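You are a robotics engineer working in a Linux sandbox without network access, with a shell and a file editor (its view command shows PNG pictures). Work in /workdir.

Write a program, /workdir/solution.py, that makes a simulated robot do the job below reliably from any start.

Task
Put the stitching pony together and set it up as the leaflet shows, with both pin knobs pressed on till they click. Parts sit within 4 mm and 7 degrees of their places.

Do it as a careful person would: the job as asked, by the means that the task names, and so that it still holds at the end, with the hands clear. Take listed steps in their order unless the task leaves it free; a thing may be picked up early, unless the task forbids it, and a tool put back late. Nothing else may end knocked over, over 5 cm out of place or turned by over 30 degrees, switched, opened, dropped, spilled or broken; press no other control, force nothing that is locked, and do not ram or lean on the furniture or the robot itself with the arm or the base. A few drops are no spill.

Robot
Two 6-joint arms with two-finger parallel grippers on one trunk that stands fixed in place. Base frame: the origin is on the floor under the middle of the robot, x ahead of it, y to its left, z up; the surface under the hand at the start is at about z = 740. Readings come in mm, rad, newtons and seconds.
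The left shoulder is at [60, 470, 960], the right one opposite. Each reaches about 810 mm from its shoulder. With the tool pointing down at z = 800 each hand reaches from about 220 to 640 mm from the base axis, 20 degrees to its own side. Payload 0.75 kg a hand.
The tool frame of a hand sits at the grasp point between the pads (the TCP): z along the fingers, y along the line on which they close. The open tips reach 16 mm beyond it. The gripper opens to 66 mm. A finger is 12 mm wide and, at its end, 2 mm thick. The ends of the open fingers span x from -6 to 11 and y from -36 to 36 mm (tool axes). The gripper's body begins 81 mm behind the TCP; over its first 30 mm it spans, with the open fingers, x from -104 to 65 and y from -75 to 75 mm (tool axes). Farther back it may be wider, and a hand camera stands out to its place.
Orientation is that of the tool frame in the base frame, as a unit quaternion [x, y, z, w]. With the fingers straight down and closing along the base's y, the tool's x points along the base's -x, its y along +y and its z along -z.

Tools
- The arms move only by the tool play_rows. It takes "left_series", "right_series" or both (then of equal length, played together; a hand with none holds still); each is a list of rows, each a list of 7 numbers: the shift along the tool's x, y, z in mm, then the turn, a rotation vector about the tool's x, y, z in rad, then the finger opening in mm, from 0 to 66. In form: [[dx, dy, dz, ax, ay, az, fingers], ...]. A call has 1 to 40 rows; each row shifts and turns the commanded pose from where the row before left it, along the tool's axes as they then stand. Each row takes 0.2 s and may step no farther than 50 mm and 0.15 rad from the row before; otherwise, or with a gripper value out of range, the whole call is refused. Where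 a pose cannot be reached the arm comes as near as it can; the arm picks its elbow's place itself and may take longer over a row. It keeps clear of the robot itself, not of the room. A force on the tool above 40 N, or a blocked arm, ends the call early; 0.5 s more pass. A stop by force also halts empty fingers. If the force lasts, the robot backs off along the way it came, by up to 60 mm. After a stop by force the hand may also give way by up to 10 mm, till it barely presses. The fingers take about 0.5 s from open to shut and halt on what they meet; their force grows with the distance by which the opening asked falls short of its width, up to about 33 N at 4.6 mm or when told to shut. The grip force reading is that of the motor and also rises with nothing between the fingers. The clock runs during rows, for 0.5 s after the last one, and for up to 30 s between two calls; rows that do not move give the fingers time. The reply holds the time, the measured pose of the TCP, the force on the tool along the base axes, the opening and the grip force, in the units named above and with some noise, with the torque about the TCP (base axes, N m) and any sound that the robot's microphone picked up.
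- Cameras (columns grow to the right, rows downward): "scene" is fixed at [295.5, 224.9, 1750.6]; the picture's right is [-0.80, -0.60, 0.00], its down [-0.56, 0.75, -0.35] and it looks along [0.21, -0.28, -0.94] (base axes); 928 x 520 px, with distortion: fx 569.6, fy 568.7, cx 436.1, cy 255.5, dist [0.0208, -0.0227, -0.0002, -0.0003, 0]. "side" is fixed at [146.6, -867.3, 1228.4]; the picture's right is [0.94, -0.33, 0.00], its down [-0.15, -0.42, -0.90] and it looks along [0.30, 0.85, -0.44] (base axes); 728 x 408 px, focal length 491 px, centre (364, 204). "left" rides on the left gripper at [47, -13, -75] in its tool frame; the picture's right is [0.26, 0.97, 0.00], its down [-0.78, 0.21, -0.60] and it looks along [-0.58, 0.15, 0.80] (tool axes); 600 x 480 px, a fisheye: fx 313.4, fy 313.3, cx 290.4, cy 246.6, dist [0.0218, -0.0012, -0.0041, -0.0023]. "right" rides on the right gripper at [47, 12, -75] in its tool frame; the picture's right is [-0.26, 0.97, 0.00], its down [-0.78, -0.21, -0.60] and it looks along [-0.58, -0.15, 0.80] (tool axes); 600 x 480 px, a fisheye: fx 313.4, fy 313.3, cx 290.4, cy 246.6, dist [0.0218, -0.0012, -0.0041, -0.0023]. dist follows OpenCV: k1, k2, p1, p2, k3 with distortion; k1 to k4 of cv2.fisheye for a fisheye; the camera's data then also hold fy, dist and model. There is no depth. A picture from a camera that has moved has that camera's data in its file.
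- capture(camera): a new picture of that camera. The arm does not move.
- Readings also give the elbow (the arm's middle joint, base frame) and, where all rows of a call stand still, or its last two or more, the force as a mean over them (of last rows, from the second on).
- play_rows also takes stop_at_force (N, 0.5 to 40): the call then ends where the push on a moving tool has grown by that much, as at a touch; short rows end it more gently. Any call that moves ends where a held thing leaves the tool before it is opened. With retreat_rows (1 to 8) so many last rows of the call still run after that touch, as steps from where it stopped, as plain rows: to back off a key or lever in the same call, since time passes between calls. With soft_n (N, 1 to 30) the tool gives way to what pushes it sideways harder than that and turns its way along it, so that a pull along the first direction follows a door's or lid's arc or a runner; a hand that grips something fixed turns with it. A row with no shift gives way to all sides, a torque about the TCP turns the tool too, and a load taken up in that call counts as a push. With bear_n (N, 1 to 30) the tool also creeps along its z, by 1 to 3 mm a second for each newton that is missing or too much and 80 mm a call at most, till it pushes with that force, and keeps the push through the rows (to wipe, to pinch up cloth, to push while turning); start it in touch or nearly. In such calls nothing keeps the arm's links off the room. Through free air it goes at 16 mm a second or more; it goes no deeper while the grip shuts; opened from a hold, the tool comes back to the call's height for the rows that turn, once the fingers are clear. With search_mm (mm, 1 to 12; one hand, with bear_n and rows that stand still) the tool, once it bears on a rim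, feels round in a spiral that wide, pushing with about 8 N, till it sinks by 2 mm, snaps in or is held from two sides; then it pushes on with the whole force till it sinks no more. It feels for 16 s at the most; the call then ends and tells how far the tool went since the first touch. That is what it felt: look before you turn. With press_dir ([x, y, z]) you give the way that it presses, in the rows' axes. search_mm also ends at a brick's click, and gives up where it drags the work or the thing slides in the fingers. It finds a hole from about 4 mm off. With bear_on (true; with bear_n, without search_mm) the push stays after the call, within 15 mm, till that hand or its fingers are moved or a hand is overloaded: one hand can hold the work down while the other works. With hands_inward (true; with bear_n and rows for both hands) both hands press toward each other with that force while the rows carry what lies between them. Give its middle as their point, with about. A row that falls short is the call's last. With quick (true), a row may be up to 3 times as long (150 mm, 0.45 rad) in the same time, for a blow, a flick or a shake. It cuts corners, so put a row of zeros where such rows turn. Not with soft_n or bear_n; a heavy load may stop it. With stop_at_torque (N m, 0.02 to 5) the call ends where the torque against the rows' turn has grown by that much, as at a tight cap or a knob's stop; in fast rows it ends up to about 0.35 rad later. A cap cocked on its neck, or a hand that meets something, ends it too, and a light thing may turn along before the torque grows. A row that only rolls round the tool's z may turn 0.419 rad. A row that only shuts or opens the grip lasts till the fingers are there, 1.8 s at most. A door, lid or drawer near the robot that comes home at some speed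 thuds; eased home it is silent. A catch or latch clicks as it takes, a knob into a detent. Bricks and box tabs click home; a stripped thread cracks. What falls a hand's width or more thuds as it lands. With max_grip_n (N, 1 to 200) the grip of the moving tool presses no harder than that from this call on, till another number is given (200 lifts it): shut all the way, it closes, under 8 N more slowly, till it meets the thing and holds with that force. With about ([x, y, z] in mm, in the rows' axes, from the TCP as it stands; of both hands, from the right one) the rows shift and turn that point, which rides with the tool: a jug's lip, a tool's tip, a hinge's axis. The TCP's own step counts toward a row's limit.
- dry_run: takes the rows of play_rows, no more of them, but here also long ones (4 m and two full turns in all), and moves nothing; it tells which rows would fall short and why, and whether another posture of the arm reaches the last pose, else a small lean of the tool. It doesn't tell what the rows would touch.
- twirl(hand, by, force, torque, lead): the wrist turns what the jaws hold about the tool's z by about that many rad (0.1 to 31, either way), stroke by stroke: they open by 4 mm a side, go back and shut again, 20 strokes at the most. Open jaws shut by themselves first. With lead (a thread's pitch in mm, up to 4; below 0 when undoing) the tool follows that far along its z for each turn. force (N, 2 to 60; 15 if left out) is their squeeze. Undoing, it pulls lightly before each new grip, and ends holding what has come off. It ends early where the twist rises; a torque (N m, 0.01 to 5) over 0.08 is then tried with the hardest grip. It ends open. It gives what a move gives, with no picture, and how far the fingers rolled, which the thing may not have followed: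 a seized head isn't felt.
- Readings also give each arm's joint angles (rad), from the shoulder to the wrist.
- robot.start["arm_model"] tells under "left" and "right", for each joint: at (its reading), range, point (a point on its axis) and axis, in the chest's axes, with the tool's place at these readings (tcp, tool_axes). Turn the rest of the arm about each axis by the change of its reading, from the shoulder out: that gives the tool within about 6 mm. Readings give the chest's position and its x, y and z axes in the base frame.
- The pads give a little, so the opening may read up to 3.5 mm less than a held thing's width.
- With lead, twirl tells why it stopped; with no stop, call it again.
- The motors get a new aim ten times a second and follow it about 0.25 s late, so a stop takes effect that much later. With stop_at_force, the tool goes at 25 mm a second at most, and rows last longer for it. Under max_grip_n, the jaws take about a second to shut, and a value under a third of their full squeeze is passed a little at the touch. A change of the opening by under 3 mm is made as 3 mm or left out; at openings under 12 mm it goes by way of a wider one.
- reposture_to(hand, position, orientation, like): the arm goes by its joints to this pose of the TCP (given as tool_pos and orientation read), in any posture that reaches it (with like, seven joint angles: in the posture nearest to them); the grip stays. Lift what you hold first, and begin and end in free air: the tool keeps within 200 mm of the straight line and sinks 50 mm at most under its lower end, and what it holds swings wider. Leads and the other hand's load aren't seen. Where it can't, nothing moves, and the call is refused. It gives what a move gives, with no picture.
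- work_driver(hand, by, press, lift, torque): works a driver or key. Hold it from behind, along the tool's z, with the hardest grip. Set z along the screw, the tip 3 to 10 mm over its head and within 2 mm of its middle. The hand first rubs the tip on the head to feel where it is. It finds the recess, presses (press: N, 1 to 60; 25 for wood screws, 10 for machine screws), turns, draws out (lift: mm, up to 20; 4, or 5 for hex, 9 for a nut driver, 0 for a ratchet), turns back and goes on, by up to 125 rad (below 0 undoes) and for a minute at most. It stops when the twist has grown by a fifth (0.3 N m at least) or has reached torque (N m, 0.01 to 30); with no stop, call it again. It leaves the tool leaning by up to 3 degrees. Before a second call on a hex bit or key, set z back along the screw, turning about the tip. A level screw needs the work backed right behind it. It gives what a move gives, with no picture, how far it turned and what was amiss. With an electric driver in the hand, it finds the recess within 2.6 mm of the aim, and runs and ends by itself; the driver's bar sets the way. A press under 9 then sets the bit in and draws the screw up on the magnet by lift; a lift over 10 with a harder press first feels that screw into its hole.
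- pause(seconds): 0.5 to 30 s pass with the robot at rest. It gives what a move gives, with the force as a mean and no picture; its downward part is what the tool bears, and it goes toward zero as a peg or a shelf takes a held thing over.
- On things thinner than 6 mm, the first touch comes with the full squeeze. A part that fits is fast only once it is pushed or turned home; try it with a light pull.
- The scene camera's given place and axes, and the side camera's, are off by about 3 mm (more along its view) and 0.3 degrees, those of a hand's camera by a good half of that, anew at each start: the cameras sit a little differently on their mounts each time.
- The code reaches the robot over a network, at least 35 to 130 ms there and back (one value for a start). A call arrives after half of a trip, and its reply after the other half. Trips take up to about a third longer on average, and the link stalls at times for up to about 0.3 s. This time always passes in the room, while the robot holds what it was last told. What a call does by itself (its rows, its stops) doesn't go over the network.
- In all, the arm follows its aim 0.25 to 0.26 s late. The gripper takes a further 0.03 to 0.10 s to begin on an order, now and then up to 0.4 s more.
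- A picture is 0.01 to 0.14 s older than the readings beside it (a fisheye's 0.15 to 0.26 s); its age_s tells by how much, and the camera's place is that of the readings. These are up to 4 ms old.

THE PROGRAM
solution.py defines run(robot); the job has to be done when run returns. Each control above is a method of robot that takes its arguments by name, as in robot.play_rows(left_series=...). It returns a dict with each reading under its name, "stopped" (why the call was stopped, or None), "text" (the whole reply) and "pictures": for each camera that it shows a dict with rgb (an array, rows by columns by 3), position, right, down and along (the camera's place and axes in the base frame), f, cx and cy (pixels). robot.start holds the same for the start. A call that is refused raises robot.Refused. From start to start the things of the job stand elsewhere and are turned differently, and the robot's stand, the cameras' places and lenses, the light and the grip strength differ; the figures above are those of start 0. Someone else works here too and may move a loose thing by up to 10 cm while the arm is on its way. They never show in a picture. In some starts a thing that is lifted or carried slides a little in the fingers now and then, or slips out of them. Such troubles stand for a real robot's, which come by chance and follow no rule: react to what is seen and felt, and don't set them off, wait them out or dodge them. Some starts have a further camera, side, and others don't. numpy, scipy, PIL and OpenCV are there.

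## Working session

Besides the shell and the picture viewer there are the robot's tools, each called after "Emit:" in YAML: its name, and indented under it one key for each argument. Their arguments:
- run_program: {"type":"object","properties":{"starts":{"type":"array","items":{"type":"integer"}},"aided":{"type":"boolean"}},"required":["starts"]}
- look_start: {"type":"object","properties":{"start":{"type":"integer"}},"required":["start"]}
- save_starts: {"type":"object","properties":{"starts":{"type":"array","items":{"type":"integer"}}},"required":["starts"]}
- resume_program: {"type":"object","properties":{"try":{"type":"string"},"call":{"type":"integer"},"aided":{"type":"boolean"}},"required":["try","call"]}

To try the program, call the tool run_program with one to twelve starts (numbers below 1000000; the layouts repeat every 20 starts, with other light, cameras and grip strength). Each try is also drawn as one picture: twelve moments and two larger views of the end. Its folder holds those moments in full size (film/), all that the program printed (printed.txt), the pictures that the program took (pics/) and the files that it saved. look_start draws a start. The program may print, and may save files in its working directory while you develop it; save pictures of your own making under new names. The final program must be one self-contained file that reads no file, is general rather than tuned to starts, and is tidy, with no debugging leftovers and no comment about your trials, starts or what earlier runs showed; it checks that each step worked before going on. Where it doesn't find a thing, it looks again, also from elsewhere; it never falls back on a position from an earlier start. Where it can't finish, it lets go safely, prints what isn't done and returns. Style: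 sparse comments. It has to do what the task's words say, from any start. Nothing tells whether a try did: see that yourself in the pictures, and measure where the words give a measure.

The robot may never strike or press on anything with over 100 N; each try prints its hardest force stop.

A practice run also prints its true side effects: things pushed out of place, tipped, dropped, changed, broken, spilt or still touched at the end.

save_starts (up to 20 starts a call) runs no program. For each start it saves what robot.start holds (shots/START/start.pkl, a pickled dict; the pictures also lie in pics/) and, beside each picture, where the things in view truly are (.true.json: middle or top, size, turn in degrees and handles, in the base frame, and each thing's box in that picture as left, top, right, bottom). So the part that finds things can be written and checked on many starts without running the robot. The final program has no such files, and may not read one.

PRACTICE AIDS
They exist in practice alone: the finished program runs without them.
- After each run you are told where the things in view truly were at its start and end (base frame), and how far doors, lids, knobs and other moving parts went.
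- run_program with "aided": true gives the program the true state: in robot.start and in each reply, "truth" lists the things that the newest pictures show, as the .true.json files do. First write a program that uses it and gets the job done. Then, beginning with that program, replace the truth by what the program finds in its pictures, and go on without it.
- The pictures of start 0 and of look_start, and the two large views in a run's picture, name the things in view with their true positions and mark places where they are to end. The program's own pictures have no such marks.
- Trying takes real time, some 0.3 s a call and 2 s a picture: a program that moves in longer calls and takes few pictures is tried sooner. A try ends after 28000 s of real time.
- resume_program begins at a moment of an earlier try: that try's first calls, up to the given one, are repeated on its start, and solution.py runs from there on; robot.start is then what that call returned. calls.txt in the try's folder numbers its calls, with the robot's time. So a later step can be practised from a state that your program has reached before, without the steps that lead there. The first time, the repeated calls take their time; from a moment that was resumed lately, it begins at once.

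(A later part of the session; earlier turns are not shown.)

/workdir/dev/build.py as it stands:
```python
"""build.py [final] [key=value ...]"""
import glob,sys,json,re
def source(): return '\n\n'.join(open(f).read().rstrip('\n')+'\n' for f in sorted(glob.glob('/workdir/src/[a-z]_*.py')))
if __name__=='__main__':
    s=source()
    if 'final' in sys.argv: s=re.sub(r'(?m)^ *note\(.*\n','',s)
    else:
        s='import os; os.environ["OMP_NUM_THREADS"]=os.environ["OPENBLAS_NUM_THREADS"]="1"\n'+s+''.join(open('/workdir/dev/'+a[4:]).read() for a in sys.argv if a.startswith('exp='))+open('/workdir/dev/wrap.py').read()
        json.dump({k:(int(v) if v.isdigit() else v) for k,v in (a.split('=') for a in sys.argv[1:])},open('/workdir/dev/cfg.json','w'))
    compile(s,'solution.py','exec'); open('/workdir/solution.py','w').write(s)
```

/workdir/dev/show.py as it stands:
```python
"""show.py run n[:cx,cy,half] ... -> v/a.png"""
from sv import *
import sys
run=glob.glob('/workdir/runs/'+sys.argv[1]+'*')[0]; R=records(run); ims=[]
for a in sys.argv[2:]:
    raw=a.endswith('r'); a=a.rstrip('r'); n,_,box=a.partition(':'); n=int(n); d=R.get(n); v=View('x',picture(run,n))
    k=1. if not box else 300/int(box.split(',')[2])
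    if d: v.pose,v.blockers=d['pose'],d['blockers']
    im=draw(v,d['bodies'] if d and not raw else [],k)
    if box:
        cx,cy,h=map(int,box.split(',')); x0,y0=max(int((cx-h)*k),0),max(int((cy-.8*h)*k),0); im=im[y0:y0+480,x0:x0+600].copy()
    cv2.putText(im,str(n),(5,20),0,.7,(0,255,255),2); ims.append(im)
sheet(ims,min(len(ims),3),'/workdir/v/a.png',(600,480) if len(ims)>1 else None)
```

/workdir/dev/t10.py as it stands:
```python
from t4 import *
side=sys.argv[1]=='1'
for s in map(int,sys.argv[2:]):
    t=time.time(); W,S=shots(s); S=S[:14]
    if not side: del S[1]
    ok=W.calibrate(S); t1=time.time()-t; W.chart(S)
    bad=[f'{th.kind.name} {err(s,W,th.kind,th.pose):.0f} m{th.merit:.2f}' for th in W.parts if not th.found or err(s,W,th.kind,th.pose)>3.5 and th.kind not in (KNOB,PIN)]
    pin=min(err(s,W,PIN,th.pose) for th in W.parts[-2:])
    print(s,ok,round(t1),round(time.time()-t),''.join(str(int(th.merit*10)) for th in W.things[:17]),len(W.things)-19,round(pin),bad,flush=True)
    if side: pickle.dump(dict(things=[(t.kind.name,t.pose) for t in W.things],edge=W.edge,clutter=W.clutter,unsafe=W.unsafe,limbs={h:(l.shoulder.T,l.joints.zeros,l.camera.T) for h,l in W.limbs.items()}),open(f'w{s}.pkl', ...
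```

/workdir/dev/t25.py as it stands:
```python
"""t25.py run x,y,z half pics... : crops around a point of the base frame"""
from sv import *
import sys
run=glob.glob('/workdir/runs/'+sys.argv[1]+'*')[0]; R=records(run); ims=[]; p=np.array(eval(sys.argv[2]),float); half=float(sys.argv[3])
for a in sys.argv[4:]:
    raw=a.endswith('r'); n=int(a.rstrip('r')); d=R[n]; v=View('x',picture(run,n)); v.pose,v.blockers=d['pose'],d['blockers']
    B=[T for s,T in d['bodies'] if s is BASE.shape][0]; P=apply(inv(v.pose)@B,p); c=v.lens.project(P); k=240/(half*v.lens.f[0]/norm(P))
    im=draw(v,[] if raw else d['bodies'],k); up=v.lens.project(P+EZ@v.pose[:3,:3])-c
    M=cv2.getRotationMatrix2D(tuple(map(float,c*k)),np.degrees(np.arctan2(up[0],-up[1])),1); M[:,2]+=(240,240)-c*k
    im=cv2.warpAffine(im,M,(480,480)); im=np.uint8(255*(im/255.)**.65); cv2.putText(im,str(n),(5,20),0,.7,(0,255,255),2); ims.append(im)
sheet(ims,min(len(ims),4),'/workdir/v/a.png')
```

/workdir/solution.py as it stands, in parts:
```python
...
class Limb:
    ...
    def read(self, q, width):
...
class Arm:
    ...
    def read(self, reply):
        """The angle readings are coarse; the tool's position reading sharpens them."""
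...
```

```bash
cd /workdir; cat src/g_find.py
```

```text
# ---------------------------------------------------------------- finding things

FIELD_LO, FIELD_HI = np.array([215., -640.]), np.array([900., 680.])
CUBE_TURNS = Rotation.create_group('O').as_matrix()


def distinct(kind, Ts, count, gap, turn=np.inf):
    """The numbers of the first poses that differ from all before them."""
    middles, keep = Ts[:, :3, :3] @ kind.shape.middle + Ts[:, :3, 3], []
    for k in range(len(Ts)):
        near = [j for j in keep if norm(middles[j] - middles[k]) < gap]
        if all(turn < 4 and kind.apart(Ts[j], Ts[k])[1] > turn for j in near):
            keep.append(k)
            if len(keep) == count:
                break
    return keep


class Search:
    """Looks for one more thing of a kind in some shots: flat on the table or anyhow, and rather not among strangers."""

    def __init__(self, kind, shots, others, anyhow, upright, strangers):
        self.kind, self.shape, self.shots, self.others = kind, kind.shape, shots, others
        self.anyhow, self.upright, self.strangers = anyhow or kind.leans, upright, strangers
        self.evidence = [Evidence(shot, kind, others) for shot in shots]
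        self.corners = self.shape.hull[::1 + len(self.shape.hull) // 40]
        self.count = int(np.clip(self.shape.area / 90, 130, 700))

    def score(self, Ts, count, evidence=None):
        evidence = evidence or self.evidence
        sunk = TABLE - (Ts[:, 2, :3] @ self.corners.T).min(1) - Ts[:, 2, 3]
        return sum(e.score(Ts, count) for e in evidence) - np.maximum(sunk - 1, 0) * self.shape.area * len(evidence) / 100

    def showing(self, T, count):
        """The evidence of those shots that show most of a thing at T."""
        marks = np.array([e.worth(T) for e in self.evidence])
        return [self.evidence[k] for k in np.argsort(-marks)[:count] if marks[k] > 0]

    def guesses(self, flat, floor, near, reach, count=10):
        shape, size = self.shape, self.shape.radius
        step = np.clip(size / 8, 4, 14)
        rests = self.kind.rests[:1] if self.kind.fixture else self.kind.rests
        levels = np.unique([np.round(apply(T, shape.centre)[2] / 8) * 8 for T in rests]) if flat else [15, 35, 60, 90]
        lo, hi = (FIELD_LO, FIELD_HI) if near is None else (near[:2] - reach, near[:2] + reach)
        spots = grid(np.arange(lo[0], hi[0], step), np.arange(lo[1], hi[1], step), floor + np.array(levels))
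        votes = sum(e.votes(spots) for e in self.evidence)
        cell = np.unique((spots[:, :2] // max(size, 25)), axis=0, return_inverse=True)[1].ravel()
        weight = np.maximum(votes - .2, 0) ** 3
        weight /= np.bincount(cell, weight)[cell] ** .6 + 1e-9
        if not weight.any():
            return np.zeros((0, 4, 4))
        n = 1500 if flat else 2500
        spots = spots[RNG.choice(len(spots), n, p=weight / weight.sum())]
        if flat:
            Ts = poses(0, spin(2, RNG.uniform(0, 2 * np.pi, n))) @ np.array(rests)[RNG.integers(len(rests), size=n)]
        else:
            Ts = poses(0, Rotation.from_quat(RNG.normal(size=(n, 4))).as_matrix())
        anchor = (shape.face[RNG.integers(len(shape.face), size=n)] + shape.centre) / 2
        shift = spots - (Ts[:, :3, :3] @ anchor[:, :, None])[..., 0] - Ts[:, :3, 3]
        Ts[:, :3, 3] += np.c_[shift[:, :2], np.full(n, floor)] if flat else shift
        Ts = Ts[np.argsort(-self.score(Ts, self.count // 3))[:500]]
        return Ts[distinct(self.kind, Ts, count, max(size * .7, 20), np.inf if flat else 1.)]

    def improve(self, Ts, flat, scale=1., evidence=None):
        shift, turn = np.array([1, 1, not flat]) * self.shape.radius / 5, np.array([not flat, not flat, 1.5]) * .25
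        return climb(lambda Us: self.score(Us, self.count, evidence), Ts,
                     lambda Us, s: shake(Us, self.shape.middle, shift, turn, s * scale), 8, 12)

    def lookalikes(self, T):
        """T, and T turned in the ways that leave its outline much the same."""
        size = self.shape.hi - self.shape.lo
        Ts = np.array([T] + [T @ self.kind.about_middle(R) for R in CUBE_TURNS
                             if (np.abs(R) @ size)[size.argmax()] > .55 * size.max()])
        Ts = Ts[distinct(self.kind, Ts, 24, 1e3, .5)]
        return Ts[Ts[:, 2, 2] > .9] if self.kind.fixture else Ts

    def settle(self, T, views=4):
        """The best fit among the poses that look like T, flat on the table or not."""
        evidence = self.showing(T, views)
        if not evidence:
            return None
        shots, middle = [e.shot for e in evidence], self.shape.middle
        Ts = self.lookalikes(T)
        flat = np.array([U for U in (resting(self.kind, U, 25, 25) for U in Ts) if U is not None])
        options = list(zip(*self.improve(flat, True, .4, evidence))) if len(flat) else []
        if self.anyhow or not len(flat):
            options += [(U, mark * .97) for U, mark in zip(*self.improve(Ts, False, .4, evidence))]
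        options.sort(key=lambda option: -option[1])
        best = None
        for U, mark in options[:8]:
            if mark < options[0][1] - .3 * abs(options[0][1]):
                break
            for _ in range(2):
                rest = resting(self.kind, U)
                U = U if rest is None else rest
                shift, turn = 2 + self.shape.radius / 30, 1 + 150 / self.shape.radius
                cov = spread_of(U, shift, turn, middle) if rest is None else spread_of(
                    U, (shift, shift, .4), (.3, .3, turn), middle)
                fit = Fit(self.shape, U, cov, shots, self.others)
                U = fit.T
                if rest is not None or resting(self.kind, U) is None:
                    break
            fit.mark = (fit.hits + .5 * fit.inner_hits - .4 * fit.points) * (.93 if rest is None else 1)
            fit.mark *= self.upright if U[2, 2] > .99 else 1
            if best is None or fit.mark > best.mark:
                best = fit
        best.merit = best.share * min(self.contrast(best.T, evidence), self.contrast(best.T, self.evidence) + .3, 1)
        best.merit *= min(best.points / 40, 1) * (1 if self.is_borne(best.T) else .6)
        best.merit -= .2 * ((norm((self.strangers - apply(best.T, middle))[:, :2]) < 10 + self.shape.radius).sum() > 5)
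        return best

    def contrast(self, T, evidence):
        inner, inner_area, outer, outer_area = sum(e.fill(T) for e in evidence)
        return inner / (inner_area + 1e-6) - outer / (outer_area + 1e-6)

    def is_borne(self, T):
        return heights(self.shape, T) < 6 or any(abs(gaps(self.shape, T[None], *body, 7)[0]) < 6 for body in self.others)

    def find(self, near, reach):
        """The best fit among the likeliest places, or None."""
        options, best = [], None
        for flat, floor in ((True, TABLE), (False, TABLE), (True, TABLE + 24))[:3 if self.anyhow else 1]:
            Ts = self.guesses(flat, floor, near, reach)
            if len(Ts):
                options += zip(*self.improve(Ts, flat))
        Ts = np.array([T for T, mark in sorted(options, key=lambda option: -option[1]) if mark > 0]).reshape(-1, 4, 4)
        for T in Ts[distinct(self.kind, Ts, 6, self.shape.radius * .5)]:
            fit = self.settle(T)
            if fit and .25 < fit.merit < .7:
                fit = max(fit, self.settle(fit.T) or fit, key=lambda f: f.merit)
            if fit and (best is None or fit.merit > best.merit):
                best = fit
            if best and best.merit > .7:
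                break
        return best


def find_leaflets(shots, others):
    """Poses of the leaflets that stand behind the work, from the pale border of their paper."""
    t = np.linspace(.04, .96, 14)[:, None]
    low, high, half = np.array([0, 0, 3.]), np.array([147, 0, 263.]), EY * 210
    slope = unit(high - low)
    border = np.vstack([low + half * (2 * t - 1), high + half * (2 * t - 1), low + (high - low) * t + half,
                        low + (high - low) * t - half])
    inward = np.repeat([slope, -slope, -EY, EY], len(t), 0)
    spots = np.float32([border + 4 * inward, border - 5 * inward])
    weight = np.repeat([2, .5, 1, 1], len(t))

    def score(Ts, evidence):
        marks = 0
        for e in evidence:
            X = np.float32(inv(e.shot.pose) @ Ts)
            inside, outside = e.at(spots[:, None] @ X[:, :3, :3].transpose(0, 2, 1) + X[:, None, :3, 3])
            marks = marks + (np.minimum(inside, .6) - outside) * (inside * outside != 0) @ weight
        return marks

    coarse, fine = ([Evidence(shot, LEAFLET, others, blur) for shot in shots] for blur in (2., .8))
    places = grid(np.arange(600, 940, 9), np.arange(-1000, 1000, 30), np.arange(-24, 25, 4) * DEG)
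    Ts = poses(places * [1, 1, 0] + EZ * TABLE, spin(2, places[:, 2]))
    Ts = Ts[np.argsort(-score(Ts, coarse[:3]))[:800]]
    Ts, marks = climb(lambda Us: score(Us, fine), Ts[distinct(LEAFLET, Ts, 40, 40)],
                      lambda Us, s: shake(Us, low, np.array([8, 30, 0]), EZ * .05, s))
    found = []
    for k in distinct(LEAFLET, Ts, 3, 400):
        fit = Fit(LEAFLET.shape, Ts[k], spread_of(Ts[k], (3, 3, 1), (.2, .5, 1)), shots, others)
        fit.mark = marks[k]
        found.append(fit)
    return found


def find_table_edge(shots):
    """The table's front edge, as x at y = 0 and its slope."""
    lines, y = grid(np.arange(150, 420, 2), np.arange(-6, 7) * .01, 0), np.arange(-450, 450, 15.)
    spots = np.stack(np.broadcast_arrays(lines[:, :1] + lines[:, 1:2] * y, y, TABLE), -1)
    marks = sum(np.nan_to_num(shot.bare(spots + a * EX) - shot.bare(spots - a * EX)) for shot in shots for a in (4, 12, 30))
    return lines[marks.sum(1).argmax(), :2]


class Scene(World):
    """The world with the things of the job in it, and the means to find them."""

    def __init__(self, shoulders):
        super().__init__(shoulders)
        self.base, self.rack, self.tray = (self.add(kind) for kind in (BASE, RACK, TRAY))
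        self.parts = [self.add(kind) for kind in (BAR, JAW, JAW, SPACER, COVER, COVER, BLUE_REEL, GOLD_REEL, NEEDLE_CASE,
                                                  WAX, WEDGE, WASHER, KNOB, KNOB, PIN, PIN)]
        self.clutter, self.unsafe = np.zeros((0, 3)), np.zeros((0, 3))

    def revisit(self, shots):
        """Goes through earlier shots, each with the arms as they then stood."""
        now = {hand: (limb.joints.q, limb.width) for hand, limb in self.limbs.items()}
        for shot in shots:
            self.recall(shot.readings)
            shot.refresh()
            yield shot
        self.recall(now)

    def seek(self, thing, shots, near=None, reach=np.inf, anyhow=False, enough=.42):
        """Searches for a thing, and keeps the better of what it finds and what it had."""
        others = self.bodies([thing] + [other for other in self.things if other.parent is thing])
        search = Search(thing.kind, shots, others, anyhow, 1. if thing.upset else 1.25, self.clutter[:None if thing.upset else 0])
        fits = [search.settle(thing.pose, 6)] if thing.found else []
        if not fits or not fits[0] or fits[0].merit < .78:
            fits.append(search.find(near, reach))
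        best = max((fit for fit in fits if fit), key=lambda fit: fit.merit, default=None)
        thing.merit, thing.found = best.merit if best else 0., False
        if thing.merit > enough:
            thing.put(best.T, None, 2., 60 / thing.shape.radius + 1)
            self.clutter = self.clutter[thing.shape.distance(apply(inv(thing.pose), self.clutter)) > 20]
        return thing.found

    def calibrate(self, shots):
        """Finds the base and the holders, and from them how the arms and cameras truly stand."""
        fixed, fixtures = [shot for shot in shots if shot.name not in HANDS], (self.base, self.rack, self.tray)
        self.edge = find_table_edge(fixed)
        if not any(self.seek(self.base, some, enough=.3) for some in [fixed, fixed] + [[shot] for shot in shots]):
            return False
        for shot in self.revisit(shots):
            if shot.name in HANDS:
                self.fit_fingers(shot)
        for turn in range(5):
            self.base.put(self.base.T, None, 8, 2.5)
            for limb in self.limbs.values():
                limb.forget()
            fits = [self.measure(shot, self.base) for shot in self.revisit(shots)]
            order = [shots[k] for k in np.argsort([-fit.hits * fit.share ** 6 if fit else 0 for fit in fits])]
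            shares = {hand: [] for hand in self.cameras}
            for shot in self.revisit(order):
                fits = [self.track(shot, thing, enough=.68 if turn == 1 else .6) for thing in fixtures if thing.found]
                shares[shot.name] += [fits[0].share] if fits[0] else []
            if turn and all(np.median(shares[hand] or 0) > .78 - .03 * turn for hand in HANDS):
                self.correct(self.base, None, self.base.pose, np.diag([1e2, 1e2, 0, 0, 0, 1e6]))
                return True
            self.edge = find_table_edge(list(self.revisit(shots)))
            for thing in fixtures:
                self.seek(thing, shots, enough=.3 if thing is self.base else .42)
        return False

    def chart(self, shots):
        shots = list(self.revisit(shots))
        fixed = [shot for shot in shots if shot.name not in HANDS]
        if not any(thing.kind is LEAFLET for thing in self.things):
            for fit in find_leaflets(fixed + shots[len(fixed) + 2::3], self.bodies()):
                if fit.share > .35 and fit.mark > 35:
                    self.add(LEAFLET).put(fit.T)
        coloured = [thing for thing in self.parts if thing.kind is not PIN and not thing.seat]
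        for turn in range(3):
            for thing in coloured + [self.rack, self.tray] * (turn == 1):
                if not thing.found or turn == 1 and (thing.kind.leans or thing.merit < .7):
                    self.seek(thing, shots, anyhow=turn == 2, enough=.42 if turn else .55)
        for pin, hole in zip(self.parts[-2:], TRAY_PINS):
            if self.tray.found and not pin.found:
                pin.put(hole, self.tray, .7, 1.5)
        self.map_clutter(shots)

    def map_clutter(self, shots):
        """Marks the spots of the table on which some other thing lies, and those not known to be bare."""
        spots = grid(np.arange(FIELD_LO[0], FIELD_HI[0], 6), np.arange(FIELD_LO[1], FIELD_HI[1], 6), TABLE + 4)
        views, bare, flat = np.zeros((3, len(spots)))
        for shot in shots:
            hidden = np.zeros(shot.bins.shape, np.uint8)
            for shape, T in self.bodies() + shot.blockers:
                silhouette(shot, shot.pose, shape, T, hidden, 1)
            P = apply(inv(shot.pose), spots)
            uv, chance = shot.lens.project(P), shot.bare(spots)
            seen = np.isfinite(chance)
            seen[seen] = cv2.dilate(hidden, np.ones((5, 5), np.uint8))[tuple(uv[seen, ::-1].astype(int).T)] == 0
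            weight = seen * (300 / np.maximum(norm(P), 250))
            views, bare, flat = views + weight, bare + weight * np.nan_to_num(chance), flat + weight * shot.chance(GREEN, uv)
        self.unsafe = spots[bare < .3 * views]
        spots = spots[(bare + flat < .25 * views) & (views > .2) & (self.inset(spots) > 8)]
        self.clutter = spots[KDTree(spots).query_ball_point(spots, 13, return_length=True) > 5]
```

```bash
cd /workdir; cat src/i_plan.py
```

```text
# ---------------------------------------------------------------- planning

HOP = 4.
BACK_OFF = 40.
NUDGE_OPENING = 8.


def inverses(Ts):
    R = Ts[..., :3, :3].swapaxes(-1, -2)
    return poses(-(R @ Ts[..., :3, 3:])[..., 0], R)


def gaps(a, Ts, b, T, limit):
    """The distance, up to a limit, of shape a at each of many poses from shape b at T."""
    X = inv(T) @ Ts
    pairs, near, out = ((a, b, X), (b, a, inverses(X))), True, np.full(len(X), float(limit))
    for one, other, Y in pairs:
        apart = np.abs(Y[:, :3, :3] @ one.middle + Y[:, :3, 3] - other.middle)
        near = near & (apart < (np.abs(Y[:, :3, :3]) @ (one.hi - one.lo) + other.hi - other.lo) / 2 + limit).all(1)
    near = np.flatnonzero(near)
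    for one, other, Y in pairs if len(near) else ():
        P = one.skin @ Y[near, :3, :3].transpose(0, 2, 1) + Y[near, None, :3, 3]
        i, j = np.nonzero(((P > other.lo - limit) & (P < other.hi + limit)).all(-1))
        np.minimum.at(out, near[i], other.distance(P[i, j]))
    return out


def heights(shape, Ts):
    return (Ts[..., 2, :3] @ shape.hull.T).min(-1) + Ts[..., 2, 3] - TABLE


def finger_poses(tools, opening):
    return [(FINGERS[side], tools @ poses(np.multiply.outer(opening, EY * side / 2), np.zeros(np.shape(opening) + (1, 1)) + np.eye(3)))
            for side in (1, -1)]


class Room:
    """What an arm and its load have to keep clear of."""

    def __init__(self, scene, without=(), extra=(), filled=()):
        self.extra = list(extra)
        self.bodies = scene.bodies(without) + self.extra + [(seat.kind.shape, seat.place()) for seat in filled]
        self.clutter = np.vstack([scene.clutter + EZ * z for z in (3, 14)])

    def gap(self, shape, Ts, limit, more=()):
        out = np.minimum(heights(shape, Ts), limit)
        for body, T in self.bodies + list(more):
            out = np.minimum(out, gaps(shape, Ts, body, T, limit))
        for k in np.flatnonzero(heights(shape, Ts) < 18 + limit) if len(self.clutter) else ():
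            near = self.clutter[norm(self.clutter - apply(Ts[k], shape.middle)) < shape.radius + limit]
            if len(near):
                out[k] = min(out[k], shape.distance(apply(inv(Ts[k]), near)).min())
        return out

    def arm_gap(self, limb, q, opening, limit):
        """Clearance at each posture; the fingers may come closer to things than the rest."""
        upper, fore, tools = (limb.shoulder.T @ T for T in links(q + limb.joints.zeros))
        fixed = [(PLATFORM, pose())]
        return np.min([self.gap(shape, Ts, limit, fixed) for shape, Ts in finger_poses(tools, opening)] + [
            self.gap(PALM, tools, limit + 3, fixed) - 3, self.gap(FORE_LINK, fore, limit + 10, fixed) - 10] + [
            gaps(UPPER_LINK, upper, shape, T, limit + 10) - 10 for shape, T in self.extra] + [trunk_gap(limb.origin, q)], 0)


class Grasps:
    """Ways to pinch a thing: tool poses in its frame, their widths and drawbacks, and the clearance that they need."""

    def __init__(self, T, width, cost, margin=-1.5):
        self.T, self.width, self.cost, self.margin = np.array(T), np.array(width), np.array(cost), margin


@functools.cache
def all_grasps(kind, frail=False):
    """The sound grasps of a kind, or those by the very tips that just serve to fetch it from afar."""
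    rows, spots = [], grid((-1, 3, 7), 0, (13, 16, 19)) if frail else grid(3, 0, (3, 12))
    for axis, width, middles in kind.pinches:
        for y, a, spot in itertools.product((axis, -axis), np.arange(48) * np.pi / 24, spots):
            z = rot(axis * a) @ np.roll(axis, 1)
            R = np.c_[np.cross(y, z), y, z]
            rows += [(pose(middle - R @ spot, R), width) for middle in middles]
    G, width, shape = np.array([row[0] for row in rows]), np.array([row[1] for row in rows]), kind.shape
    pad = grid((-1, 3, 7), (-1, 1), (-4, 2, 7, 11, 15))[None].repeat(len(G), 0)
    pad[:, :, 1] *= width[:, None] / 2 - (1.2 if frail else 2.2)
    pad = pad @ G[:, :3, :3].transpose(0, 2, 1) + G[:, None, :3, 3]
    cover = (shape.distance(pad.reshape(-1, 3)) < 0).reshape(len(G), -1).mean(1)
    keep = (cover > (.12 if frail else .3)) & (gaps(PALM, G, shape, pose(), 8) > 6)
    for back in (0, 15, 30):
        for finger_shape, Ts in finger_poses(G @ pose(-EZ * back), width + 3):
            keep[keep] = gaps(finger_shape, Ts[keep], shape, pose(), 1) > 0
    lever = norm(G[:, :3, :3] @ [3, 0, 7] + G[:, :3, 3] - shape.centre)
    return Grasps(G[keep], width[keep], ((2.5 + 6 * frail) * (1 - cover) ** 2 + (lever / 70) ** 2)[keep], .5 if frail else 1.5)


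def strain(q, least=.02):
    """The cost of postures near the limits, the stretched elbow and the straight wrist."""
    room = slack(q)
    cost = (np.maximum(.8 - q[..., 2], 0) * 3) ** 2 + (np.maximum(.55 - q[..., 4], 0) * 4) ** 2 + np.maximum(.2 - room, 0) * 4
    return np.where(room > least, cost, np.inf)


class Station:
    """A pose of a thing, with the cost there of each hand, symmetry and grasp."""

    def __init__(self, scene, kind, T, room, way=EZ * 30, spare=7., charge=0., seat=None, short=0., grasps=None):
        self.scene, self.kind, self.T, self.room, self.way, self.spare = scene, kind, T, room, way, spare
        self.charge, self.seat, self.short, self.grasps = charge, seat, short, grasps or all_grasps(kind)
        self.margin, self.least = self.grasps.margin, .005 + self.grasps.margin / 100
        self.opening = np.minimum(self.grasps.width + 2 * spare, OPEN)
        tools = (T @ kind.alike)[:, None] @ self.grasps.T
        self.cost = np.full((2,) + tools.shape[:2], np.inf, np.float32)
        self.checked = np.zeros(self.cost.shape, bool)
        low = np.min([heights(shape, Ts) for shape, Ts in finger_poses(tools, self.opening)], 0)
        able = (low > self.margin) & (heights(PALM, tools) > self.margin + 3) & (tools[..., 2, 2] < .32 - self.least)
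        for h, limb in enumerate(scene.limbs.values()):
            near = able & (norm(tools[..., :3, 3] - HAND_LENGTH * tools[..., :3, 2] - limb.origin) < 615)
            cost = np.max([strain(limb.posture(Ts), self.least) for Ts in self.stops(tools[near])[:3]], 0)
            self.cost[h][near] = cost + .25 * (1 + tools[near][:, 2, 2])

    def stops(self, tools):
        return [tools, tools @ pose(-EZ * BACK_OFF), pose(self.way) @ tools, pose(self.way / 2) @ tools]

    def poised(self, extra, limb, grip, width):
        """The tool pose that holds the thing at the start of its way in, and a little off what stands beside it."""
        aside = np.r_[[np.zeros(3)], 7 * spin(2, np.arange(8) * np.pi / 4)[:, :, 0] @ turn_onto(EZ, self.way).T]
        Ts = poses(self.T[:3, 3] + self.way + extra * unit(self.way) + aside, np.tile(self.T[:3, :3], (9, 1, 1)))
        Q = limb.posture(Ts @ inv(grip))
        gap = np.minimum(self.room.gap(self.kind.shape, Ts, 7), self.room.arm_gap(limb, Q, width, 7))
        return Ts[np.argmax(gap - norm(aside) / 7 - 20 * (slack(Q) < 0))] @ inv(grip)

    def twin(self, h, g):
        """The symmetry of the thing that suits a hand and grasp best."""
        return self.kind.alike[self.cost[h, :, g].argmin()]

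    def held_as(self, grasp, width, hand):
        """This station for one grasp that a hand already has; None if it can't be served so."""
        own = Station(self.scene, self.kind, self.T, self.room, self.way, self.spare, self.charge, self.seat, self.short,
                      Grasps([grasp], [width], [0.]))
        own.cost[1 - HANDS.index(hand)] = np.inf
        return own if own.best() else None

    def best(self):
        """The cheapest hand and grasp that is free of collisions, or None."""
        while np.isfinite(self.cost).any():
            h, _, g = np.unravel_index((self.cost + self.grasps.cost).argmin(), self.cost.shape)
            if not self.check(h, g, self.grasps.cost):
                return h, g
        return None

    def price(self):
        best = self.best()
        return self.cost[best[0], :, best[1]].min() + self.grasps.cost[best[1]] if best else np.inf

    def check(self, h, g, rest):
        """Tests for collisions the most promising untested entries, if this one is among them."""
        if self.checked[h, self.cost[h, :, g].argmin(), g]:
            return False
        total = np.where(self.checked[h], np.inf, self.cost[h] + rest)
        total[self.cost[h, :, g].argmin(), g] = -1
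        best = np.argsort(total, axis=None)[:30]
        s, g = np.unravel_index(best[np.isfinite(total.ravel()[best])], total.shape)
        limb, gap = self.scene.limbs[HANDS[h]], np.full(len(s), 8.)
        for k, Ts in enumerate(self.stops(self.T @ self.kind.alike[s] @ self.grasps.T[g])):
            i = np.flatnonzero(gap > self.margin)
            opening = (self.opening if k < 2 else self.grasps.width)[g[i]]
            if len(i):
                gap[i] = np.minimum(gap[i], self.room.arm_gap(limb, limb.posture(Ts[i]), opening, 8))
        self.cost[h, s, g] += np.where(gap > self.margin, (8 - gap) ** 2 / 14, np.inf)
        self.checked[h, s, g] = True
        return True


class Hop:
    """One hand takes a thing from one station to another."""

    def __init__(self, start, end, h, g, cost):
        self.start, self.end, self.hand, self.cost = start, end, HANDS[h], cost
        self.grasp, self.width, self.opening = start.twin(h, g) @ start.grasps.T[g], start.grasps.width[g], start.opening[g]


def chain(start, goals, relays=(), most=3, ceiling=np.inf, direct=True):
    """The cheapest series of hops from the start to one of the goals, set down at relays in between."""
    stations = [start, *goals, *relays]
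    C = np.array([s.cost.min(1).ravel() for s in stations])
    own = np.tile(start.grasps.cost, 2).astype(np.float32) + HOP
    charge = np.float32([s.charge for s in stations])
    final = np.where([s in goals for s in stations], charge, np.inf).astype(np.float32)
    for _ in range(400):
        U, V = [final], []
        for level in range(most):
            if level == most - 1 and not direct:
                U[-1][np.isfinite(final)] = np.inf
            V.append((C + U[-1][:, None]).min(0) + own)
            U.append(np.minimum(final, np.r_[np.inf, ((C + V[-1]).min(1) + charge)[1:]].astype(np.float32)))
        cost = (C[0] + V[-1]).min() + start.charge
        if not cost < ceiling:
            return None
        hops, s, sure = [], 0, True
        for level in reversed(range(most)):
            k = (C[s] + V[level]).argmin()
            t = (C[:, k] + U[level]).argmin()
            h, g = divmod(k, len(own) // 2)
            for i, rest in ((s, V[level]), (t, C[s] + own)):
                if stations[i].check(h, g, rest.reshape(2, -1)[h]):
                    C[i], sure = stations[i].cost.min(1).ravel(), False
            hops.append(Hop(stations[s], stations[t], h, g, cost))
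            s = t
            if stations[t] in goals:
                break
        if sure:
            return hops
    return None


def free_places(scene, kind, room, rests):
    """Poses on free parts of the table in which a thing can be set down, each with a charge for its risks."""
    cell = 4.
    free = np.uint8(scene.inset(grid(np.arange(0, 1000, cell), np.arange(-800, 800, cell), 0)) > 20).reshape(250, 400)
    for shape, T in room.bodies:
        cv2.fillConvexPoly(free, cv2.convexHull(np.int32(apply(T, shape.hull)[:, 1::-1] / cell + (200, 0))), 0)
    free[tuple(np.int32(scene.unsafe[:, :2] / cell + (0, 200)).T)] = 0
    space = cv2.distanceTransform(cv2.erode(free, np.ones((2, 2), np.uint8)), cv2.DIST_L2, 5) * cell
    wobble = np.array([min((.3 / tipping(kind.shape, T)) ** 2, 20) for T in rests])
    k = RNG.choice(len(rests), 5000, p=1 / (1 + wobble) / (1 / (1 + wobble)).sum())
    Ts = poses(RNG.uniform((250, -520, TABLE), (640, 520, TABLE), (len(k), 3)), spin(2, RNG.uniform(0, 7, len(k)))) @ rests[k]
    P = np.int32((kind.shape.skin[::3] @ Ts[:, :3, :3].transpose(0, 2, 1) + Ts[:, None, :3, 3])[..., :2] / cell) + (0, 200)
    clear = space[P[..., 0], P[..., 1]].min(1)
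    fit = np.flatnonzero(clear > RNG.uniform(10, 35, len(k)))
    fit = fit[np.argsort(np.abs(Ts[fit, 1, 3]) / 500 + RNG.uniform(0, 1, len(fit)))]
    return Ts[fit], wobble[k[fit]] + 12 / clear[fit] + 20 / scene.inset(Ts[fit, :3, 3])


def relay_stations(start, room):
    """Places to set a thing down on its way; a round one stands upright there, or lies if it is upside down now."""
    scene, kind, grasps = start.scene, start.kind, start.grasps
    inverted = (start.T @ kind.alike)[:, 2, 2].max() < -.9
    rests = [T for T in kind.rests if not kind.turned or T[2, 2] > .99 or inverted and T[2, 2] > -.5]
    Ts, charges = free_places(scene, kind, room, np.array(rests))
    count = int(np.clip(4e5 / len(kind.alike) / len(grasps.T), 40, 260))
    return [Station(scene, kind, T, room, charge=charge, grasps=grasps) for T, charge in zip(Ts[:count], charges)]


def rack_stations(scene, kind, room):
    beside = [(shape, T) for shape, T in room.bodies if shape is not RACK.shape]
    return [seat_station(scene, seat, room, charge=3 + abs(seat.T[0, 3]) / 50) for seat in rack_seats(scene.rack)
            if seat.kind is kind and scene.rack.found
            and all(gaps(kind.shape, seat.place()[None], *body, 12)[0] > 10 for body in beside)]


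def seat_station(scene, seat, room, short=0., charge=0.):
    return Station(scene, seat.kind, seat.place(short), room, seat.outward * (seat.travel + 10 - short), 3., charge, seat, short)


def tipping(shape, T):
    """The tilt at which a thing at rest falls over."""
    foot, centre = apply(T, shape.hull), apply(T, shape.centre)
    foot = cv2.convexHull(np.float32(foot[foot[:, 2] < foot[:, 2].min() + .05, :2]))
    return max(np.arctan2(cv2.pointPolygonTest(foot, (float(centre[0]), float(centre[1])), True), centre[2]), .01)
```

```bash
cd /workdir/dev; python3 build.py final; cp ../solution.py /tmp/final.py; python3 - <<'EOF'
import ast,re,collections
s=open('/tmp/final.py').read(); t=ast.parse(s)
names=collections.Counter(re.findall(r'[A-Za-z_]\w*',s))
defs=[]
for n in ast.walk(t):
    if isinstance(n,(ast.FunctionDef,ast.ClassDef)): defs.append(n.name)
for n in t.body:
    if isinstance(n,ast.Assign):
        for x in ast.walk(n.targets[0]):
            if isinstance(x,ast.Name): defs.append(x.id)
print('unused defs',[d for d in defs if names[d]<2])
loads=collections.Counter(n.attr for n in ast.walk(t) if isinstance(n,ast.Attribute) and isinstance(n.ctx,ast.Load))
stores={n.attr for n in ast.walk(t) if isinstance(n,ast.Attribute) and isinstance(n.ctx,ast.Store)}
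print('attrs never read',[a for a in stores if not loads[a]])
for f in ast.walk(t):
    if isinstance(f,ast.FunctionDef):
        st={n.id for n in ast.walk(f) if isinstance(n,ast.Name) and isinstance(n.ctx,ast.Store)}|{a.arg for a in f.args.args}
        ld={n.id for n in ast.walk(f) if isinstance(n,ast.Name) and isinstance(n.ctx,ast.Load)}
        u=st-ld-{'_','self'}
        if u: print('unused locals',f.name,u)
        # default args never passed
print(len(s.split('\n')),'lines;', sum(len(l)>120 for l in s.split('\n')),'>120;',sum(len(l)>130 for l in s.split('\n')),'>130')
print([ (i,l) for i,l in enumerate(s.split('\n')) if '#' in l and '-----' not in l])
EOF
ls /workdir/runs/034_start44 | grep -v snap; cat /workdir/runs/034_start44/printed.txt | head; env | grep -i thread
```

```text
unused defs ['ry', 'run']
attrs never read ['level', 'shots', 'whole', 'body']
unused locals insert {'tilt'}
2974 lines; 54 >120; 5 >130
[(327, '# Clouds of (r, b, g) = log of (red/green, blue/green, green) against the bench: mean, spread, slopes r:g, b:g, b:r.'), (783, '    # Weights against and for, over: bare table, backdrop, print, a body of another colour, one of the same colour.'), (934, '            # Blur and shadow move all rims in or out alike, and no model is exact: both cap what one shot can tell.')]
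calls.txt
film
film.png
log.txt
my
pics
printed.txt
shots.pkl
solution.py
```

```bash
cd /workdir; awk 'length>126 && !/^ *note\(/ {print FILENAME": "length": "$0}' src/*.py; grep -n "\.level\|\.whole\|\.body\b\|self\.shots\|\.total\|ry(" src/*.py dev/wrap.py dev/show.py dev/t13.py dev/t10.py dev/t25.py| cut -c1-170; grep -n "nudge(" src/*.py | cut -c1-150
```

```text
src/b_parts.py: 129:              [EZ], [(EY, 50.5, np.vstack([grid(0, 0, 12), grid((-4, 0, 4), 0, 17)])), (EX, 18, grid(0, (-14, 0, 14), (12, 18)))])
src/c_robot.py: 131:                  *[box(about(60, w), about(y, w), (790, top), BLACK) for y in (-470, 470) for w, top in ((170, 885), (100, 1000))],
src/d_view.py: 127:     return np.float32(density / (.5 * density + .5 * density.sum(0) + .5 * density[BENCH] * (density != density[BENCH]) + .15))
src/e_fit.py: 130:         bodies = [(shape, T, 2 if shape is LEAFLET.shape and STEEL not in alike else 4 if np.isin(shape.mats, alike).any() else 3)
src/e_fit.py: 128:             weight = good * np.minimum(strength / .3, 1) ** 2 / (1 + (offset / (.8 * spread * play)) ** 2) ** 2 / .4 / play ** 2
src/g_find.py: 130:         search = Search(thing.kind, shots, others, anyhow, 1. if thing.upset else 1.25, self.clutter[:None if thing.upset else 0])
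src/h_arm.py: 132:     drag = np.stack([none + 2.2, 4 + 25 * np.abs(shoulder_load), 4 + 20 * np.abs(elbow_load), none + 3, none + 3.3, none + 2.8], -1)
src/i_plan.py: 135:     return [(FINGERS[side], tools @ poses(np.multiply.outer(opening, EY * side / 2), np.zeros(np.shape(opening) + (1, 1)) + np.eye(3)))
src/i_plan.py: 127:     return Grasps(G[keep], width[keep], ((2.5 + 6 * frail) * (1 - cover) ** 2 + (lever / 70) ** 2)[keep], .5 if frail else 1.5)
src/i_plan.py: 129:     return Station(scene, seat.kind, seat.place(short), room, seat.outward * (seat.travel + 10 - short), 3., charge, seat, short)
src/j_route.py: 142:         return (limb.tool_at(Q)[:, :3] @ np.array([[0, 0, 1e2, -1e2], [1e2, -1e2, 0, 0], [0, 0, 0, 0], [1, 1, 1, 1]])).reshape(len(Q), -1) / 2
src/k_look.py: 128:             return np.minimum(gap, room.gap(load.shape, limb.tool_at(Q) @ load.T, limit, [(PLATFORM, pose())])) if load else gap
src/l_handle.py: 127:         cameras = [other.hand] * self.peer(other, np.vstack([lead, lead - 14 * out]), things, sweep, across=sight) + [arm.hand]
src/l_handle.py: 133:         hosted = [other.thing for other in self.seats if other.thing and other is not seat and seat.host in (other, other.host or 0)]
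src/l_handle.py: 129:         went = np.clip(left - self.feed(arm, tool, point, out, -8, min(seat.force + 6 * seat.mends * seat.upright, 30)), 0, left)
src/l_handle.py: 127:                 k = np.argmax(self.room(arm).arm_gap(arm.limb, Q, arm.limb.width, 30) - 100 * (slack(Q) < -.04) - [5, 0, 3, 6])
src/z_main.py: 127:             station.cost += 4 * np.exp(-(norm(D[..., :3, 3]) / 15) ** 2 - (3 - np.trace(D[..., :3, :3], axis1=2, axis2=3)) * 4)
src/z_main.py: 129:         return [seat for step in self.steps[:turn + (siblings and len(self.steps[turn]) > 1)] for seat in step if not seat.thing]
src/z_main.py: 128:         gone = [other for other in self.loose() if cleared and any(seat.kind is other.kind for seat in self.before(thing.kind))]
src/z_main.py: 128:             room = Room(self.scene, self.loose(), filled=[other for other in self.before(seat.kind, True) if other is not seat])
src/a_geom.py:49:def ry(a):
src/d_view.py:123:        self.body, self.total = k, len(i)
src/d_view.py:133:        self.total = int((seen | (who[1] != k) & (who[1] >= 0)).sum())
src/e_fit.py:99:        trials = vary(np.repeat(Ts, brood, 0), .12 ** (k / rounds) * RNG.uniform(.2, 1, (len(Ts) * brood, 1)))
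src/e_fit.py:127:        self.whole = self.points / max(sum(o.total for _, o in self.outlines), 1)
src/f_world.py:290:            fit.extra, fit.level = extra, k
src/g_find.py:23:        self.kind, self.shape, self.shots, self.others = kind, kind.shape, shots, others
src/k_look.py:87:            note('    look', name, thing.kind.name, fit and (fit.good, fit.level, fit.share, int(fit.points), fit.surprise), between(before, thing.pose) 
dev/t13.py:4:class Dry(Job):
dev/t13.py:27:    def dry(self):
dev/t13.py:36:    job=Dry(s); t=time.time(); job.dry(); print(s,round(time.time()-t),' '.join(job.out),flush=True)
src/a_geom.py:88:def nudge(T, d):
src/a_geom.py:99:    return nudge(A, between(A, B) * t)
src/e_fit.py:125:            self.T, self.H, self.g = nudge(self.T, step), H, g - H @ step
src/e_fit.py:163:        self.T = nudge(self.T, best)
src/f_world.py:21:        self.T = nudge(self.T, d)
src/l_handle.py:332:    def nudge(self, arm, thing, T, shift, end):
src/z_main.py:180:            self.nudge(arm, thing, T, shift, end)
```

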